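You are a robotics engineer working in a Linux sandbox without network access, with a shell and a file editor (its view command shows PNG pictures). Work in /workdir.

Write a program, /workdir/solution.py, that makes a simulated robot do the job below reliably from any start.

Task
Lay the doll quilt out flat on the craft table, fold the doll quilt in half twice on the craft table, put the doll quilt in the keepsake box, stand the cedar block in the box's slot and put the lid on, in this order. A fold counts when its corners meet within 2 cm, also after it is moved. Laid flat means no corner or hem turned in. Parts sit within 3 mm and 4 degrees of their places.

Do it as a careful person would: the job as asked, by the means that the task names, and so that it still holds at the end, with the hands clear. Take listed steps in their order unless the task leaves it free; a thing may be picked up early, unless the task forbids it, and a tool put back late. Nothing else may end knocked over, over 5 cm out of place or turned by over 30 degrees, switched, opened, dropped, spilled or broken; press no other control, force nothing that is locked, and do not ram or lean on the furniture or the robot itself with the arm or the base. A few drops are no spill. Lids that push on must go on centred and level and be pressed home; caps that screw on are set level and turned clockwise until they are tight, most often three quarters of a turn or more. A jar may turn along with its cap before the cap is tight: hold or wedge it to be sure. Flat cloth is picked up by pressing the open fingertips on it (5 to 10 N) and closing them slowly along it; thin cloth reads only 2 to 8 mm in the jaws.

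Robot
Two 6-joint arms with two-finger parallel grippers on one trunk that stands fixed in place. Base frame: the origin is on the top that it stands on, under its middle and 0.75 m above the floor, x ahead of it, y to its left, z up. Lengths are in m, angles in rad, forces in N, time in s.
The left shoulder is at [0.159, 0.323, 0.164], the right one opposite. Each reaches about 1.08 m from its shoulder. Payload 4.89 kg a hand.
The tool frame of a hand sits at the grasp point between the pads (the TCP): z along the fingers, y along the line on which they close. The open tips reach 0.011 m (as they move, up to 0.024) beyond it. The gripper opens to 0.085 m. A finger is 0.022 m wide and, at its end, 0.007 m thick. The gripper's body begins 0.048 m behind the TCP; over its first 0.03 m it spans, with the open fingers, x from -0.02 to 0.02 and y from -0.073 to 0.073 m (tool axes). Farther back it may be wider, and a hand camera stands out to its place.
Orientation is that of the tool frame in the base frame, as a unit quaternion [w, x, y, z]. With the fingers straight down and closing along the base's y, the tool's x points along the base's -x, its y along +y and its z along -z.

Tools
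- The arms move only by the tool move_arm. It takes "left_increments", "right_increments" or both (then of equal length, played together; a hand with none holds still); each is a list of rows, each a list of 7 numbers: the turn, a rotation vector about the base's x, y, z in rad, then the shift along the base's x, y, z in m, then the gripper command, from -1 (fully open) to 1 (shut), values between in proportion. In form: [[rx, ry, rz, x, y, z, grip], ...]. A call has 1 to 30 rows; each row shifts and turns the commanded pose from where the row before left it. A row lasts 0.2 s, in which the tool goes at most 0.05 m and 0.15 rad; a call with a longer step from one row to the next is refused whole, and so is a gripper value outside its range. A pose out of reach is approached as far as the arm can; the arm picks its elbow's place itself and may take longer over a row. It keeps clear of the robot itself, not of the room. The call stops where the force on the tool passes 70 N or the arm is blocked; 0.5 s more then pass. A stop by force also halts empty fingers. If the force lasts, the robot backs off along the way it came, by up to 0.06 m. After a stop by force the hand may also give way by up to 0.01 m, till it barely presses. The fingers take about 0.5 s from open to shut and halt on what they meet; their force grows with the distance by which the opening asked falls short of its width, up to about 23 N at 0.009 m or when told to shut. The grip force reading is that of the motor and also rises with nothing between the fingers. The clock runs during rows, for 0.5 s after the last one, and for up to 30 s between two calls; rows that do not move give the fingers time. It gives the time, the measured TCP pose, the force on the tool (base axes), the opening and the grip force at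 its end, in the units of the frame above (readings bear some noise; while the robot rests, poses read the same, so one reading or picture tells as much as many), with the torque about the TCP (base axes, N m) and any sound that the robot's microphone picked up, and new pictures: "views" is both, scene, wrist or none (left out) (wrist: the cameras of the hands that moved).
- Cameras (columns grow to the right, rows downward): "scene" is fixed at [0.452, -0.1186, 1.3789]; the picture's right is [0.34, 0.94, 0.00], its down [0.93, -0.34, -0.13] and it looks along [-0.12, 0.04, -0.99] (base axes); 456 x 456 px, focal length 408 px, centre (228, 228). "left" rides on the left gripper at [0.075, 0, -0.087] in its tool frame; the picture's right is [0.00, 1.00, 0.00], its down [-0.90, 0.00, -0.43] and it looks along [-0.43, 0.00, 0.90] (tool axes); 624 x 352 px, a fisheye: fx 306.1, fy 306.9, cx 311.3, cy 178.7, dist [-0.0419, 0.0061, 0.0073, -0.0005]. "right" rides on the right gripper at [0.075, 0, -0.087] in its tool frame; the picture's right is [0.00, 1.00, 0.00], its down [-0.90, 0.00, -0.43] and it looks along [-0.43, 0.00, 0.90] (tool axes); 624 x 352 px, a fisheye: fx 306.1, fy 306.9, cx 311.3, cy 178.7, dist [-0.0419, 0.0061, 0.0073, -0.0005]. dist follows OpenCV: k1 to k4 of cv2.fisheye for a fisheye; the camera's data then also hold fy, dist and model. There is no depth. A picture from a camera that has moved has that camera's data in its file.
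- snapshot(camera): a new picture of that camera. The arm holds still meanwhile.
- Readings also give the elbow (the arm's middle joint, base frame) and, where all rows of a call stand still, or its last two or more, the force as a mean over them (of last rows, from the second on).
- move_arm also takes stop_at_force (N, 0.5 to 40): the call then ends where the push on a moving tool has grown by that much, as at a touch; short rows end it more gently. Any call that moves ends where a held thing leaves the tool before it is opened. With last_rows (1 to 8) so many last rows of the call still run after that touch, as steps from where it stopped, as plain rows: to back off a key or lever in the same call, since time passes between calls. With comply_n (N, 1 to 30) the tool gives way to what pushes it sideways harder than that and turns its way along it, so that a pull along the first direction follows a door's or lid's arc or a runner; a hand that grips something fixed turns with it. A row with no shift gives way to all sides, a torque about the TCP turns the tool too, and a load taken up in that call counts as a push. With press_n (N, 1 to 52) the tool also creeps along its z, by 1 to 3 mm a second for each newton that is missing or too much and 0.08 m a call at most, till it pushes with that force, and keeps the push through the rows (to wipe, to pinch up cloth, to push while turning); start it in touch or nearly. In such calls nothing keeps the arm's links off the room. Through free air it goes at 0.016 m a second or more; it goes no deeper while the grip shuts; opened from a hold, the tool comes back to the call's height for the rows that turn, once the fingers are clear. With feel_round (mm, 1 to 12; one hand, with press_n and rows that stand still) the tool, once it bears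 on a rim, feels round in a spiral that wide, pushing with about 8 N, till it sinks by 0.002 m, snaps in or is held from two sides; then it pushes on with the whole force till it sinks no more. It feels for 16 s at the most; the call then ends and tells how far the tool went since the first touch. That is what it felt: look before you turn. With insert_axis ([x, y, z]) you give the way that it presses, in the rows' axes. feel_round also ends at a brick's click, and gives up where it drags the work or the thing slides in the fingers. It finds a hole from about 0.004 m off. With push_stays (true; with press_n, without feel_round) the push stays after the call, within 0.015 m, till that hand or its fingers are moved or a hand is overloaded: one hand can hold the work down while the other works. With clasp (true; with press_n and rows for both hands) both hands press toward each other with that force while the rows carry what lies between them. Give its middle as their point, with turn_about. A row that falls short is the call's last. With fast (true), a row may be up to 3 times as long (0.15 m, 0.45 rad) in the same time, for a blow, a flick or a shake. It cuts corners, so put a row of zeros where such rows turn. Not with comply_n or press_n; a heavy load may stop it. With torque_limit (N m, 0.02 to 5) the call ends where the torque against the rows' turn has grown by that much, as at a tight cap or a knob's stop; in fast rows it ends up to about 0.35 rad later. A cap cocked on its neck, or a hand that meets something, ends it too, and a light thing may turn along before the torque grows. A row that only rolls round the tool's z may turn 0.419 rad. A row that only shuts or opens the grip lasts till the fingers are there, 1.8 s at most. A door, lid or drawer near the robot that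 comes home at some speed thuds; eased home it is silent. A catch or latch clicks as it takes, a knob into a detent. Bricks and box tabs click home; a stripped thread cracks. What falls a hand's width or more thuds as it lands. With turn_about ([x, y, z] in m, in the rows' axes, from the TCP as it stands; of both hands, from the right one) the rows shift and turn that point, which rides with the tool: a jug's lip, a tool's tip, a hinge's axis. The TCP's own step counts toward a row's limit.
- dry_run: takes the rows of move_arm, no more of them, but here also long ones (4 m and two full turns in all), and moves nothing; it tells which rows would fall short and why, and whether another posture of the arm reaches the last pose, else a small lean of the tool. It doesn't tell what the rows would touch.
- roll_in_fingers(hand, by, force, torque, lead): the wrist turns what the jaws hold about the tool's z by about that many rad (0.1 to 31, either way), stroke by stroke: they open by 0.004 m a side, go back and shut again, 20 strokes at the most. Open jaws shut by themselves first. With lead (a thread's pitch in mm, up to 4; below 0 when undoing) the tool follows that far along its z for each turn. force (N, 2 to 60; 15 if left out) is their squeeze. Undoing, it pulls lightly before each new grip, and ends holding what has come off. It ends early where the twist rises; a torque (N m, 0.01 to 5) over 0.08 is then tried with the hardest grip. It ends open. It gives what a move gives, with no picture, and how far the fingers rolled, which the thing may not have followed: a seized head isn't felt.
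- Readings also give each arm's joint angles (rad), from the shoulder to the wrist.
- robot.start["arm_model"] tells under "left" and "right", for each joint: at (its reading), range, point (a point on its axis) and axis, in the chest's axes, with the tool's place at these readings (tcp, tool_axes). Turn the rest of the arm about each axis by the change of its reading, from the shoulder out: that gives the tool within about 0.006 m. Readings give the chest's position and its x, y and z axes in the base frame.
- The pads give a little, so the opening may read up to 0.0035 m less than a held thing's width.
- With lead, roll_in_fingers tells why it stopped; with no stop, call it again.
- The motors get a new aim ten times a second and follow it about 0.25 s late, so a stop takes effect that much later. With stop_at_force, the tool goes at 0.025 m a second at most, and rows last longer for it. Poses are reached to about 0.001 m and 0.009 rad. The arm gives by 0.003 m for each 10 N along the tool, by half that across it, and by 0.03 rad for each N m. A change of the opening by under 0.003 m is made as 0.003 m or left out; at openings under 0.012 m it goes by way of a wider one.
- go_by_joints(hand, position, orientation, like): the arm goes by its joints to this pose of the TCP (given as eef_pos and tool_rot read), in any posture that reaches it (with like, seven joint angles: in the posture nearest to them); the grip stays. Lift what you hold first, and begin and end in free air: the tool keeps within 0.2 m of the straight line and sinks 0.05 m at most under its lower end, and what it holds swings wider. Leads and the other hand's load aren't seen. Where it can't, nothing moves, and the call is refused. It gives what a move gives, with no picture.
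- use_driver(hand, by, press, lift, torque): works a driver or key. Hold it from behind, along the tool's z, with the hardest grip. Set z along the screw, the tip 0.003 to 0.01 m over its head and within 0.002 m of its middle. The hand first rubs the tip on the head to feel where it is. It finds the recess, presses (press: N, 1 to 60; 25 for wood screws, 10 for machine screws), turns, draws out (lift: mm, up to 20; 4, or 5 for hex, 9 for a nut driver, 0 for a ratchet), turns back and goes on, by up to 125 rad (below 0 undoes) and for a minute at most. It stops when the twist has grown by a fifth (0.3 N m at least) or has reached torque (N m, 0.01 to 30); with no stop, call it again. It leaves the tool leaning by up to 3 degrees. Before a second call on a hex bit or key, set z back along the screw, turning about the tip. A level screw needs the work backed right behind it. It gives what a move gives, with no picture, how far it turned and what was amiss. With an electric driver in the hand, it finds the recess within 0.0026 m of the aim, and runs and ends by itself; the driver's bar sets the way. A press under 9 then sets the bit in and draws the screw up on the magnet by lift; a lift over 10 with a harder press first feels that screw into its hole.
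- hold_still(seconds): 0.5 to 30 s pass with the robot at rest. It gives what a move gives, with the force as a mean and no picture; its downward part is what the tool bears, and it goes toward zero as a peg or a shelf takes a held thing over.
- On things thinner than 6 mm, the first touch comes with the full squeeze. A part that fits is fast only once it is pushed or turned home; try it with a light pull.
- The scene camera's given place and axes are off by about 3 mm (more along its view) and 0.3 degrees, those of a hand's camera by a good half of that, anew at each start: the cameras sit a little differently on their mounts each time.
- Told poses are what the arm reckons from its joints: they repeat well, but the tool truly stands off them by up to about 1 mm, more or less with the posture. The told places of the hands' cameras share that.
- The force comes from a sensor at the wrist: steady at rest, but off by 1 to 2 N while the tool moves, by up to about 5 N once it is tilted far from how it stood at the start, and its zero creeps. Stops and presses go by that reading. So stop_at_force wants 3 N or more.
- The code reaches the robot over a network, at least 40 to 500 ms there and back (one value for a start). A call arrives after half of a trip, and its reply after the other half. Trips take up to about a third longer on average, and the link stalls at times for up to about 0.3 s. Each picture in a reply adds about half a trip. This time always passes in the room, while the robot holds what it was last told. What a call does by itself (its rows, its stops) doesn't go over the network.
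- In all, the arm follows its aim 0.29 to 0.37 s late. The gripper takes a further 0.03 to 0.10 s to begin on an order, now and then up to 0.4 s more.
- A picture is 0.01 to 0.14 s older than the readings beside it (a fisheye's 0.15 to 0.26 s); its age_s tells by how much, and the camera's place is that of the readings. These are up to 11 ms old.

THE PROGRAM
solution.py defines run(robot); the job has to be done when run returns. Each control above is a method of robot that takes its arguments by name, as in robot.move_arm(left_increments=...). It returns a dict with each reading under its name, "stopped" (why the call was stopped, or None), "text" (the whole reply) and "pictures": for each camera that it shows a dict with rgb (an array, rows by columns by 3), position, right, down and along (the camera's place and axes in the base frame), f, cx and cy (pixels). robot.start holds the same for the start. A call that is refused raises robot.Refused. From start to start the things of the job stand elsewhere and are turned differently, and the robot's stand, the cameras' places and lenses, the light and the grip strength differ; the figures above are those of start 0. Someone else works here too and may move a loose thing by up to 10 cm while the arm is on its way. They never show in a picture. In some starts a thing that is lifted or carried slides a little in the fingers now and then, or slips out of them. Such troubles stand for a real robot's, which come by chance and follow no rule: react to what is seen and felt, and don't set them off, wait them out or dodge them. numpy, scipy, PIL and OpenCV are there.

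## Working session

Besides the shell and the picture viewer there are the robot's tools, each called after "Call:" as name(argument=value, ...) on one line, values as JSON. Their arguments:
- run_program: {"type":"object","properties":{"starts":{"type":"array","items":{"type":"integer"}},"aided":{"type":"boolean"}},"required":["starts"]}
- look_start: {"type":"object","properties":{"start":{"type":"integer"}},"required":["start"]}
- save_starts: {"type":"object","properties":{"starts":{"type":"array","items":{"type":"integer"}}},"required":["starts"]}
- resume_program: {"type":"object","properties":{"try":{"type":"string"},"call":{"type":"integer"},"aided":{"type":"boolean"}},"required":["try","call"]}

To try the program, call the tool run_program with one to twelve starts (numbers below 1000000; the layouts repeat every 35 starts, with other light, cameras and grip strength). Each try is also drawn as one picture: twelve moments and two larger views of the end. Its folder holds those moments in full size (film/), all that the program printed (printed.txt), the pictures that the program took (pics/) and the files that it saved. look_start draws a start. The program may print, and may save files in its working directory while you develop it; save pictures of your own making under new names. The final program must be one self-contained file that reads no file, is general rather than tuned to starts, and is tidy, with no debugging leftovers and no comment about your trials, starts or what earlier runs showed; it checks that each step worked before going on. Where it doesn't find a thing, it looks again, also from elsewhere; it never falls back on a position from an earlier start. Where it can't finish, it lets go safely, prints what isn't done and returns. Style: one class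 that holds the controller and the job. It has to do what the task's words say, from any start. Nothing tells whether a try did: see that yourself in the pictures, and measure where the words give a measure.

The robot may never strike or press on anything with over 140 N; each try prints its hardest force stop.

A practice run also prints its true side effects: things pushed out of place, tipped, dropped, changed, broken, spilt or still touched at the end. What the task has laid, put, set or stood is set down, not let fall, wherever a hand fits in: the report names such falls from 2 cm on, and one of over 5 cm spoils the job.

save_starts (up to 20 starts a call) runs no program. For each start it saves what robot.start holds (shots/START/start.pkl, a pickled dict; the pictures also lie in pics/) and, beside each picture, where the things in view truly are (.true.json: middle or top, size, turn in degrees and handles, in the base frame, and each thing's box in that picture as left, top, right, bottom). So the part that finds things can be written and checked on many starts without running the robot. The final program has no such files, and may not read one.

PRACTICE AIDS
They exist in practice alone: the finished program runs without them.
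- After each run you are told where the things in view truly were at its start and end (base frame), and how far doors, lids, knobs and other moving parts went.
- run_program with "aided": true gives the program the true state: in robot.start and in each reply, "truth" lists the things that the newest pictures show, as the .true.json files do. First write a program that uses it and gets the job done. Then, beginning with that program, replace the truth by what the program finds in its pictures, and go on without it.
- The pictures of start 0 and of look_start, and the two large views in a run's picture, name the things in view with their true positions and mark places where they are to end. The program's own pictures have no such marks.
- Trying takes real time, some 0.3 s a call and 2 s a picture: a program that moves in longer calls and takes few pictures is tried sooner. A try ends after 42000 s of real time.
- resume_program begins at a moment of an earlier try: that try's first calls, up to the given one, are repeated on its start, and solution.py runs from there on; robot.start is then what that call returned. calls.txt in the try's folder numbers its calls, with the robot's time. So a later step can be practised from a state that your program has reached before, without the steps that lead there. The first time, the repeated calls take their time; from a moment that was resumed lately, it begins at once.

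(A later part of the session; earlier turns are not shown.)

```bash
cd /workdir && cat solution.py && wc -l src/*.py && cat src/10_head.py src/20_motion.py
```

```text
import sys;sys.path.insert(0,'/workdir/dev')
from harness import *
@guarded
def run(robot):
    R=Spy(robot);J=Job(R);J.dev_rounds=6
    J.park(*HANDS);J.persist(J.make_room,3)
    c=J.flatten();R.tag='field';J.fold_once(c);J.park('right')
    R.tag='half';o=J.measure_folded('left',FOLDED);print(pairs(R))
    J.fold_twice(o);J.park('right')
    R.tag='quarter';o=J.measure_folded('left',FOLDED-[0.09,0]);print(spread(R))
    J.stroke('left',o);o=J.measure_folded('left',FOLDED-[0.09,0]);print(spread(R))
    J.park('left');R.tag='box';J.slide_box(BOX_ASIDE)
    J.box_quilt(o);J.park('left')
    R.tag='boxed';o=J.measure_folded('right',J.box[:2],FLOOR_Z);print(spread(R))
    J.stroke('right',o,FLOOR_Z);o=J.measure_folded('right',J.box[:2],FLOOR_Z);print(spread(R),J.state['clock'])
   87 src/10_head.py
  105 src/20_motion.py
   54 src/30_cameras.py
  193 src/40_find_rigid.py
  240 src/45_find_quilt.py
  309 src/50_quilt_steps.py
  173 src/60_rigid_steps.py
   24 src/70_job.py
 1185 total
"""Flatten the doll quilt, fold it twice, box it, stand the cedar block in the slot, put the lid on.

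Lengths are in metres and angles in degrees, in the base frame. The pose of a hand is
[x, y, z, spin, lean_x, lean_y]: the fingers point down and close across the bearing `spin`,
and the hand's body then leans toward the vector `lean` by that vector's length.
The place of a thing is [x, y, yaw].
"""
from types import SimpleNamespace

import cv2
import numpy as np
from scipy.ndimage import binary_fill_holes, map_coordinates
from scipy.optimize import least_squares
from scipy.sparse.csgraph import shortest_path
from scipy.spatial.transform import Rotation

HANDS = ("left", "right")
SIDE = {"left": 1, "right": -1}
ARM_BASE = np.array([0.06, 0.42])            # the left arm's; the right one's is mirrored
CAMERA_MOUNT = np.array([0.075, 0.0, -0.087])
OPEN = 0.085

QUILT = 0.37                                 # side of the square quilt
BORDER = 0.025                               # width of its blue border with the red binding
CORNER_HOLD = 0.022                          # how far from a corner the hem is taken
BOX_HALF = np.array([0.133, 0.153])          # half sides of the box and of its lid
RIM_Z = 0.064
FLOOR_Z = 0.006
LID_Z = 0.014                                # top face of the lid while it lies on the table
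LID_RISE = 0.056                             # from there to its seat on the box
KNOB = 0.031                                 # height of the knob
SLOT_OFFSET = 0.1215                         # from the box's middle, along its long side
SLOT_Z = 0.024
BLOCK = np.array([0.05, 0.018, 0.044])

# How the table is shared out while the quilt is worked on.
WORK = np.array([0.455, 0.05])
FOLDED = np.array([0.44, 0.05])
BOX_ASIDE = np.array([0.52, -0.315, 0.0])
LID_ASIDE = np.array([0.33, 0.55])
HANDOVER = np.array([0.46, 0.08])


def unit(angle):
    return np.stack([np.cos(np.radians(angle)), np.sin(np.radians(angle))], -1)


def bearing(vector):
    return np.degrees(np.arctan2(vector[..., 1], vector[..., 0]))


def wrap(angle, period=360.0):
    return (angle + period / 2) % period - period / 2


def length(vector):
    return np.linalg.norm(vector, axis=-1)


def placed(place, points):
    """Points given in a thing's own axes, in the base frame."""
    return place[:2] + np.asarray(points) @ np.array([unit(place[2]), unit(place[2] + 90)])


def gap(place, points):
    """How far points lie outside the outline of the box or the lid at this place."""
    offset = np.asarray(points)[..., :2] - place[:2]
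    return np.max(np.abs(placed(np.array([0, 0, -place[2]]), offset)) - BOX_HALF, -1)


def attitude(spin, lean_x=0.0, lean_y=0.0):
    """The tool's axes as the columns of a matrix."""
    lean = Rotation.from_rotvec([-lean_y, lean_x, 0.0], degrees=True)
    return (lean * Rotation.from_euler("ZY", [spin, 180], degrees=True)).as_matrix()


class Job:
    """The controller and the job. A step that fails its check raises RuntimeError."""

    def __init__(self, robot):
        self.robot = robot
        self.state = robot.hold_still(seconds=0.5)
        self.jaw = {hand: OPEN for hand in HANDS}
        self.tint = {}
        self.random = np.random.default_rng(0)
        self.box = np.array([0.48, -0.25])       # where to look first; yaws are added once they are seen
        self.lid = np.array([0.42, 0.4])
    # ------------------------------------------------------------------ motion

    def pose(self, hand):
        w, x, y, z = self.state[hand + "_tool_rot"]
        axes = Rotation.from_quat([x, y, z, w]).as_matrix()
        lean = unit(bearing(-axes[:2, 2])) * np.degrees(np.arccos(np.clip(-axes[2, 2], -1, 1)))
        spin = bearing((attitude(0, *lean).T @ axes)[:2, 0] * [1, -1])
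        joints = np.degrees(self.state[hand + "_joint angles"])
        wound = SIDE[hand] * (joints[6] - joints[0])
        return np.array([*self.state[hand + "_eef_pos"], wound + wrap(spin - wound), *lean])

    def opening(self, hand):
        return self.state[hand + "_opening"]

    @staticmethod
    def heading(hand, point):
        """The spin at which the wrist is in the middle of its range over this point."""
        offset = np.asarray(point)[..., :2] - ARM_BASE * [1, SIDE[hand]]
        return bearing(offset) + SIDE[hand] * np.degrees(np.arcsin(0.133 / np.maximum(length(offset), 0.2)))

    def spin_for(self, hand, point, spin, period=360.0):
        middle = self.heading(hand, point)
        return middle + np.clip(wrap(spin - middle, period), -165, 165)

    @staticmethod
    def overhang(width):
        """How far the fingertips reach beyond the tool point at this opening."""
        return np.sqrt(0.057 ** 2 - (width / 2 - 0.006) ** 2) - 0.033

    def tip_at(self, point, z, spin, lean=(0, 0), width=0.0, finger=None):
        """The pose with the fingertips, or the one on the side `finger`, at this point."""
        axes = attitude(spin, *lean)
        position = np.array([*point, z]) - axes[:, 2] * self.overhang(width)
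        if finger is not None:
            position -= np.sign(axes[:2, 1] @ finger) * axes[:, 1] * width / 2
        return np.array([*position, spin, *lean])

    @staticmethod
    def row(start, end, width):
        turn = Rotation.from_matrix(attitude(*end[3:]) @ attitude(*start[3:]).T).as_rotvec()
        grip = float(np.clip(1 - 2 * width / OPEN, -1, 1))
        return [*turn.tolist(), *(end - start)[:3].tolist(), grip]

    def play(self, steps, **options):
        """Runs, for each hand, a list of (pose, opening) that begins where the hand is aimed.

        Tells whether all rows ran.
        """
        rows = {hand: [self.row(a[0], *b) for a, b in zip(s, s[1:])] for hand, s in steps.items()}
        for hand, s in steps.items():
            self.jaw[hand] = s[-1][1]
        for first in range(0, len(next(iter(rows.values()))), 30):
            part = {hand + "_increments": r[first:first + 30] for hand, r in rows.items()}
            self.state = self.robot.move_arm(**part, **options)
            if self.state["stopped"]:
                return False
        return True

    def try_move(self, paths, speed=0.2, jaw=None, wait=0, **options):
        """Takes the hands in step through their poses and tells whether they got there."""
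        paths = {hand: np.vstack([self.pose(hand), path]) for hand, path in paths.items()}
        legs = np.abs(np.diff(list(paths.values()), axis=1))
        turn = legs[..., 3] + length(legs[..., 4:])
        counts = np.ceil(np.maximum(length(legs[..., :3]) / (0.2 * speed), turn / 8).max(0) + 1e-6)
        steps = {}
        for hand, path in paths.items():
            poses = [path[0]]
            for start, end, count in zip(path, path[1:], counts):
                poses += list(np.linspace(start, end, int(count) + 1)[1:])
            width = self.jaw[hand] if jaw is None else jaw
            steps[hand] = [(pose, width) for pose in poses + poses[-1:] * wait]
        return self.play(steps, **options) and all(
            length(self.pose(hand)[:3] - path[-1, :3]) < 0.012 for hand, path in paths.items())

    def move(self, paths, **options):
        if not self.try_move(paths, **options):
            raise RuntimeError(self.state["stopped"] or "a hand did not reach its pose")

    def shifted(self, hand, x=0.0, y=0.0, z=0.0):
        return self.pose(hand) + [x, y, z, 0, 0, 0]

    def travel(self, goals, height=0.16, **options):
        """Goes up, over and down to the goals."""
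        paths = {}
        for hand, goal in goals.items():
            start, goal = self.pose(hand), np.asarray(goal, float)
            paths[hand] = [np.maximum(pose, [-1, -1, height, -999, -99, -99]) for pose in (start, goal)] + [goal]
        self.move(paths, **options)

    def park(self, *hands):
        goals = {hand: np.array([0.45, 0.56 * SIDE[hand], 0.3, 0, 0, 0]) for hand in hands}
        goals = {hand: goal for hand, goal in goals.items() if length((goal - self.pose(hand))[:3]) > 0.01}
        if goals:
            self.travel(goals, height=0.2)

    def grip(self, hands, width, rows=4):
        self.play({hand: [(self.pose(hand), width)] * (rows + 1) for hand in hands})

    def touch(self, hand, depth, force=4.0):
        """Lowers the hand till it meets something, and tells whether it did."""
        self.try_move({hand: self.shifted(hand, z=-depth)}, stop_at_force=force)
        return bool(self.state["stopped"])

    def wrench(self, hand):
        return np.array([self.state[hand + "_wrist_force"], self.state[hand + "_torque"]])
```

```bash
cd /workdir && cat src/30_cameras.py src/45_find_quilt.py
```

```text
    # ------------------------------------------------------------------ cameras

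    @staticmethod
    def project(picture, points):
        offset = points - picture["position"]
        x, y, z = (offset @ picture[axis] for axis in ("right", "down", "along"))
        radius = np.hypot(x, y) + 1e-12
        angle = np.minimum(np.arctan2(radius, z), 1.5)
        scale = angle * np.polyval([*picture["dist"][::-1], 1], angle ** 2) / radius
        return np.stack([picture["cx"] + picture["f"] * x * scale,
                         picture["cy"] + picture["fy"] * y * scale], -1) - 0.5

    def sample(self, picture, points, z):
        """(redness, blueness, brightness) against the table's at points of a level plane; 0 if unseen."""
        points = np.concatenate([points, np.full(points.shape[:-1] + (1,), z)], -1)
        pixels = self.project(picture, points).astype(np.float32).reshape(len(points), -1, 2)
        return cv2.remap(picture["colour"], pixels, None, cv2.INTER_LINEAR).reshape(points.shape)

    @staticmethod
    def grid(centre, half, step):
        offsets = [np.arange(-h, h + step / 2, step) for h in np.broadcast_to(half, 2)]
        return np.asarray(centre[:2]) + np.stack(np.meshgrid(*offsets, indexing="ij"), -1)

    def develop(self, hand, picture):
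        """Adds to a picture its colours as log ratios, with the camera's tint of the table taken off."""
        for key in ("position", "right", "down", "along"):
            picture[key] = np.asarray(picture[key], float)
        log = np.log(cv2.GaussianBlur(picture["rgb"].astype(np.float32), (0, 0), 0.6) + 8)
        red, green, blue = np.moveaxis(log, -1, 0)
        picture["colour"] = np.dstack([red - green, blue - green, green])
        if hand not in self.tint:
            seen = self.sample(picture, self.grid((0.38, 0.08), (0.28, 0.52), 0.005), 0).reshape(-1, 3)
            glare = seen[:, 0] + seen[:, 2] > np.log(254)
            seen = seen[(seen[:, 0] < 0.27) & (seen[:, 1] < 0) & (seen[:, 2] > 4.2) & ~glare]
            self.tint[hand] = np.median(seen, 0)
        picture["colour"] -= self.tint[hand]
        return picture

    def snap(self, hand):
        self.state = self.robot.hold_still(seconds=0.5)
        return self.develop(hand, dict(self.robot.snapshot(camera=hand)["pictures"][hand]))

    def look(self, hand, spot, height, spin=None):
        """A picture from straight above the spot, which then lies clear of the open fingers."""
        spin = self.spin_for(hand, spot, self.heading(hand, spot) + 90 * SIDE[hand] if spin is None else spin)
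        lean = 13 * unit(spin)
        position = np.array([*spot[:2], height]) - attitude(spin, *lean) @ CAMERA_MOUNT
        self.travel({hand: [*position, spin, *lean]}, height=min(0.2, position[2]), jaw=OPEN)
        return self.snap(hand)

    @staticmethod
    def wood(colour):
        red, blue = colour[..., 0], colour[..., 1]
        return np.clip(np.minimum(red + blue, 3 * red) / 0.2, 0, 1)
    # ------------------------------------------------------------------ seeing the quilt

    def cloth_map(self, picture, centre, half, step, z=0.003):
        """A plan view of the quilt: its red binding, its blue border and all that it covers."""
        points = self.grid(centre, half, step)
        redness, blueness, brightness = np.moveaxis(self.sample(picture, points, z), -1, 0)
        rays = np.insert(points, 2, z, -1) - picture["position"]
        clear = (rays @ picture["down"] < 0.14 * (rays @ picture["along"])) & (points[..., 0] > 0.12)
        red = np.clip(np.minimum(redness, 0.74 * (redness + blueness)) / 0.65, 0, 1) * clear
        blue = np.clip(np.minimum(blueness, 0.6 * (blueness - redness)) / 0.46, 0, 1) * clear
        tinted = np.uint8((blueness > 0.045) & clear | (red > 0.45))
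        disc = np.uint8(length(self.grid((0, 0), round(0.004 / step), 1)) < 0.004 / step + 0.5)
        count, labels = cv2.connectedComponents(cv2.morphologyEx(tinted, cv2.MORPH_CLOSE, disc))
        vivid = np.bincount(labels.ravel(), (np.maximum(red, blue) > 0.6).ravel(), count + 1)[1:]
        covered = binary_fill_holes(labels == 1 + vivid.argmax()) & (vivid.max() * step ** 2 > 0.0002)
        contrast = brightness + np.maximum(redness, blueness).clip(0) + np.abs(redness) + 2 * np.abs(blueness)
        return SimpleNamespace(points=points, step=step, red=red, blue=blue, covered=covered,
                               contrast=np.minimum(contrast, 0.5))

    @staticmethod
    def read(view, layer, points):
        """The values of one of a plan view's layers at these points."""
        index = (np.asarray(points) - view.points[0, 0]) / view.step
        return map_coordinates(np.float32(layer), np.moveaxis(index, -1, 0), order=1)

    def find_hems(self, view):
        """Points on the edge wherever a thin red binding runs beside the border, with outward bearings."""
        offsets = self.grid((0, 0), round(0.026 / view.step) * view.step, view.step)

        def band(layer, outward, inner, outer):
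            inside = np.minimum(0.007 - np.abs(offsets @ unit(outward + 90)),
                                (outer - inner) / 2 - np.abs(offsets @ unit(outward) - (outer + inner) / 2))
            kernel = np.clip(inside / view.step + 0.5, 0, 1)
            return cv2.filter2D(layer, -1, kernel / kernel.sum(), borderType=cv2.BORDER_CONSTANT)

        turns = np.arange(0, 360, 7.5)
        binding = np.array([band(view.red, turn, -0.006, 0) - band(view.red, turn, 0.002, 0.008) for turn in turns])
        border = np.array([band(view.blue, turn, -0.02, -0.008) - 0.3 for turn in turns])
        scores = np.sqrt(binding.clip(0) * border.clip(0))
        score, outward = scores.max(0), turns[scores.argmax(0)]
        ridge = np.all([score >= self.read(view, score, view.points + side * view.step * unit(outward))
                        for side in (-1, 1)], 0)
        order = np.argsort(-score[ridge])[:np.sum(score[ridge] > 0.27)]
        points, outward, chosen = view.points[ridge][order], outward[ridge][order], []
        for i, point in enumerate(points):
            if np.all(length(points[chosen] - point) > 0.006):
                chosen.append(i)
        points, outward = points[chosen], outward[chosen]
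        offset = points - points[:, None]
        in_line = ((length(offset) < 0.014) & (np.abs(wrap(outward - outward[:, None])) < 20)
                   & (np.abs((offset * unit(outward)).sum(-1)) < 0.003))
        return points[in_line.sum(1) > 1], outward[in_line.sum(1) > 1]

    def find_corners(self, view, points, outward):
        """The quilt's own corners: red tips at which two hems meet."""
        normals, tips = unit(outward), []
        turn = wrap(outward - outward[:, None])
        for i, j in np.argwhere((turn > 65) & (turn < 130) & (length(points - points[:, None]) < 0.05)):
            tip = np.linalg.solve(normals[[i, j]], (normals * points).sum(1)[[i, j]])
            arms = (tip - points[i]) @ unit(outward[i] + 90), (points[j] - tip) @ unit(outward[j] + 90)
            middle = unit(outward[i] + turn[i, j] / 2)
            binding = np.linspace(tip - 0.005 * middle, points[[i, j]] - 0.003 * normals[[i, j]], 6)
            if (0.016 < min(arms) and max(arms) < 0.04 and self.read(view, view.red, binding).min() > 0.3
                    and self.read(view, view.red, binding[-1] + 1.5 * (tip - points[[i, j]])).max() < 0.3
                    and self.read(view, view.blue, [tip - 0.021 * middle])[0] > 0.55):
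                tips.append(tip)
        tips, corners = np.reshape(tips, (-1, 2)), []
        while len(tips):
            near = length(tips - tips[0]) < 0.02
            corners.append(np.median(tips[near], 0))
            tips = tips[~near]
        return np.reshape(corners, (-1, 2))

    def see_quilt(self, picture, centre, half, step):
        view = self.cloth_map(picture, centre, half, step)
        view.hem, view.outward = self.find_hems(view)
        view.corners = self.find_corners(view, view.hem, view.outward)
        return view

    def survey(self):
        """The whole quilt, seen from high above it."""
        aim = WORK
        for other in ((0.45, 0.3), (0.45, -0.2), WORK, WORK, WORK, WORK):
            hand = "left" if aim[1] > -0.03 else "right"
            view = self.see_quilt(self.look(hand, aim, 0.63, 90 * SIDE[hand]), aim, (0.33, 0.25), 0.002)
            seen = view.points[view.covered]
            if len(seen):
                other = WORK[0], (seen[:, 1].min() + seen[:, 1].max()) / 2
                if np.abs(seen[:, 1] - aim[1]).max() < 0.22 or abs(other[1] - aim[1]) < 0.01:
                    return view
            self.park(hand)
            aim = np.array(other)
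        raise RuntimeError("the quilt was not found")

    @staticmethod
    def flat_corners(view):
        """The four corners, anticlockwise, if the quilt lies open with all of its hem showing."""
        if len(view.corners) != 4:
            return None
        corners = view.corners[np.argsort(bearing(view.corners - view.corners.mean(0)))]
        for start, end, opposite in zip(corners, np.roll(corners, -1, 0), np.roll(corners, 2, 0)):
            hem = view.hem[np.abs(wrap(view.outward + 90 - bearing(end - start))) < 25]
            line = np.linspace(start, end, 32)[2:-2]
            if (abs(length(end - start) - QUILT) > 0.013 or abs(length(opposite - start) - QUILT * 2 ** 0.5) > 0.02
                    or np.min(length(line[:, None] - hem), 1, initial=1).max() > 0.013):
                return None
        return corners

    def hem_quality(self, view):
        """For each hem point, how good a hold it is: it sticks out, with room for a finger and bare table beyond."""
        offset = view.hem - view.hem[:, None]
        along = (offset * unit(view.outward + 90)[:, None]).sum(-1)
        along *= (length(offset) < 0.022) & (np.abs(wrap(view.outward - view.outward[:, None])) < 30)
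        corner = np.min(length(view.hem[:, None] - view.corners), 1, initial=1)
        room = np.minimum(np.max(along, 1, initial=0), np.max(-along, 1, initial=0)) > 0.005
        heap = binary_fill_holes(cv2.morphologyEx(np.uint8(view.covered), cv2.MORPH_CLOSE, np.ones((9, 9), np.uint8)))
        around = self.read(view, cv2.GaussianBlur(np.float32(heap), (0, 0), 0.03 / view.step), view.hem)
        beyond = self.read(view, heap, view.hem + 0.012 * unit(view.outward))
        return (0.25 * (0.45 - around) - 0.03 * (~room & (corner > 0.03)) - 0.05 * beyond
                - 1.0 * ((corner < 0.019) | (gap(self.box, view.hem) < 0.04)))

    @staticmethod
    def hem_spans(view):
        """For two hem points, the way anticlockwise along one hem from the first to the second, less its doubt."""
        offset = view.hem - view.hem[:, None]
        way, bend = length(offset), np.abs(wrap(view.outward - view.outward[:, None]))
        ahead = unit(view.outward + 90)
        linked = ((np.minimum((offset * ahead).sum(-1), (offset * ahead[:, None]).sum(-1)) > 0.35 * way)
                  & (way < 0.1) & (bend < np.minimum(25 + 1000 * way, 85)))
        for corner in view.corners:
            along, across = ((unit(view.outward + turn) * (corner - view.hem)).sum(1) for turn in (90, 0))
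            along *= np.abs(across) < 0.004 + 0.2 * np.abs(along)
            linked &= ~((along[:, None] > 0) & (way > along[:, None]) | (along < 0) & (way > -along))
        doubt = 0.5 * np.maximum(way - 0.02, 0) + 0.001 * np.maximum(bend - 25, 0)
        plain, doubted = (np.minimum(shortest_path(cost * linked), 9) for cost in (way, way + doubt))
        askew = np.maximum(*(np.abs(wrap(bearing(offset) - 90 - turn)) for turn in (view.outward, view.outward[:, None])))
        return np.where(plain < QUILT - 0.015, 2 * plain - doubted - 0.004 * np.maximum(askew - 55, 0), -9)

    def reaches(self, hand, points, spins):
        """Whether the hand can work at these points of the table."""
        own, other = (length(points - ARM_BASE * [1, side * SIDE[hand]]) for side in (1, -1))
        return ((own > 0.3) & (own < 0.88) & (other > 0.33) & (length(points) > 0.19)
                & (np.abs(wrap(spins - self.heading(hand, points))) < 160))

    def choose_holds(self, view, luck):
        """Where to take the hem, as {hand: (point, outward bearing, spin)}, and which way to lay the quilt.

        Two points far apart on one hem are best. `luck` blurs the choice, so that it does not repeat.
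        """
        quality = self.hem_quality(view) + luck * self.random.normal(size=len(view.hem))
        spans, offset = self.hem_spans(view), view.hem[:, None] - view.hem
        swing = np.abs(wrap(bearing(offset) - 90))
        options = []
        for toward, span in ((-1, spans), (1, spans.T - 0.02)):
            spins = {hand: view.outward - 90 * toward * SIDE[hand] for hand in HANDS}
            usable = {hand: quality - ~self.reaches(hand, view.hem, spins[hand]) for hand in HANDS}
            score = (span + usable["left"][:, None] + usable["right"] - 0.0003 * swing
                     - (swing > 105) - (length(offset) < 0.15))
            if score.size and score.max() > 0.08:
                options.append((score.max(), toward, dict(zip(HANDS, np.unravel_index(score.argmax(), score.shape)))))
            for hand in HANDS:
                score = (usable[hand] + 0.005 * np.sign(SIDE[hand] * (view.hem[:, 1] - WORK[1]))
                         + 0.001 * toward * (unit(view.outward)[:, 0] - 0.2))
                if score.size and score.max() > -0.5:
                    options.append((score.max() - 0.1, toward, {hand: score.argmax()}))
        _, toward, chosen = max(options, key=lambda option: option[0], default=(0, -1, {}))
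        return {hand: (view.hem[i], view.outward[i],
                       self.spin_for(hand, view.hem[i], view.outward[i] - 90 * toward * SIDE[hand]))
                for hand, i in chosen.items()}, toward

    def confirm_hem(self, hand, point, outward):
        """The hem point and its outward bearing, seen anew by the hand that hovers over it."""
        view = self.see_quilt(self.snap(hand), point, 0.06, 0.001)
        for corner in view.corners:
            if length(corner - point) < 0.035:
                point = corner + CORNER_HOLD * unit(bearing(point - corner))
        off = length(view.hem - point) + 0.0005 * np.maximum(np.abs(wrap(view.outward - outward)) - 25, 0)
        if np.min(off, initial=1) > 0.035:
            raise RuntimeError("the hem is not where it was seen")
        nearest = view.hem[off.argmin()]
        near = (length(view.hem - nearest) < 0.014) & (np.abs(wrap(view.outward - view.outward[off.argmin()])) < 30)
        outward = bearing(unit(view.outward[near]).mean(0))
        point = nearest + unit(outward + 90) * np.clip((point - nearest) @ unit(outward + 90), -0.005, 0.005)
        return point + unit(outward) * np.median((view.hem[near] - point) @ unit(outward)), outward

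    def fit_sides(self, view, layer, corners):
        """Moves the sides of a four-sided figure to where the layer falls off outward; gives the new corners."""
        along, across = np.linspace(0.08, 0.92, 40), np.arange(-0.014, 0.014, 0.0005)
        lines = []
        for start, end in zip(corners, np.roll(corners, -1, 0)):
            outward = unit(bearing(end - start) - 90)
            points = (start + along[:, None] * (end - start))[:, None] + across[:, None] * outward
            found = across[cv2.GaussianBlur(np.diff(self.read(view, layer, points)), (13, 1), 2.5).argmin(1)]
            first, last = least_squares(lambda p: np.interp(along, (0, 1), p) - found, [np.median(found)] * 2,
                                        loss="cauchy", f_scale=0.001).x
            lines.append(np.cross([*start + first * outward, 1], [*end + last * outward, 1]))
        crossings = np.cross(np.roll(lines, 1, 0), lines)
        return crossings[:, :2] / crossings[:, 2:]

    def measure_field(self, corners):
        """The corners of the field inside the flat quilt's border, from two views half a turn apart."""
        middle, fields = corners.mean(0), []
        for spin in (90, -90):
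            view = self.cloth_map(self.look("left", middle, 0.6, spin), middle, 0.28, 0.001)
            fields.append(self.fit_sides(view, -view.blue, middle + (corners - middle) * (1 - 2 * BORDER / QUILT)))
        self.robot.note('  fields', (fields[0] - fields[1]).ravel() * 1000, length(fields[0] - np.roll(fields[0], 1, 0)))
        return np.mean(fields, 0)

    def see_folded(self, picture, spot, level):
        """The outline of all layers of the folded quilt, and the top layer's own, anticlockwise from the near right."""
        view = self.cloth_map(picture, spot, (0.235, 0.15), 0.001, level + 0.005)
        count, labels = cv2.connectedComponents(cv2.dilate(np.uint8(np.maximum(view.red, view.blue) > 0.7), None,
                                                           iterations=15))
        border = labels == np.bincount(labels.ravel(), (view.blue > 0.7).ravel()).argmax()
        border &= cv2.erode(np.uint8(np.maximum(view.red, view.blue) > 0.6), None) > 0
        if border.sum() * view.step ** 2 < 0.004:
            raise RuntimeError("the folded quilt is not where it was laid")
        middle, sides, yaw = cv2.minAreaRect(np.float32(view.points[border] * 1000))
        view.outline = cv2.boxPoints((middle, np.add(sides, 3), yaw)).astype(float) / 1000
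        view.outline = view.outline[np.argsort(bearing(view.outline - view.outline.mean(0)))]
        inward = BORDER * 2 ** 0.5 * unit(bearing(view.outline[1] - view.outline[0]) + np.array([45, 135, 225, 315]))
        view.top = self.fit_sides(view, -view.blue, view.outline + inward) - inward
        return view

    def measure_folded(self, hand, spot, level=0.0):
        views = [self.see_folded(self.look(hand, spot, 0.36, spin), spot, level) for spin in (90, -90)]
        outline, top = np.mean([(view.outline, view.top) for view in views], 0)
        fitted = np.mean([self.fit_sides(view, view.contrast, view.outline) for view in views], 0)
        c = np.array(self.robot.truth['doll quilt']['own_corners'])
        self.robot.note('  outline', self.robot.tag, self.robot.n, np.round(outline * 1000).astype(int).tolist(), length(outline - np.roll(outline, -1, 0))[:2],
                        'fit', np.round((fitted - outline) * 1000).astype(int).tolist(), 'top', np.round((top - outline)[2:] * 1000).astype(int).tolist(), 'true', np.round(c * 1000).astype(int).tolist())
        return outline if level else fitted

    def sight_corner(self, hand, corner, across):
        """The near left corner of the folded quilt, seen anew from where the hand is."""
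        view = self.cloth_map(self.snap(hand), corner, 0.09, 0.001)
        square = np.array([(0, 0), (0, -0.05), (0.05, -0.05), (0.05, 0)])
        for _ in range(2):
            corner = self.fit_sides(view, view.contrast, placed(np.array([*corner, across - 90]), square))[0]
        return corner
```

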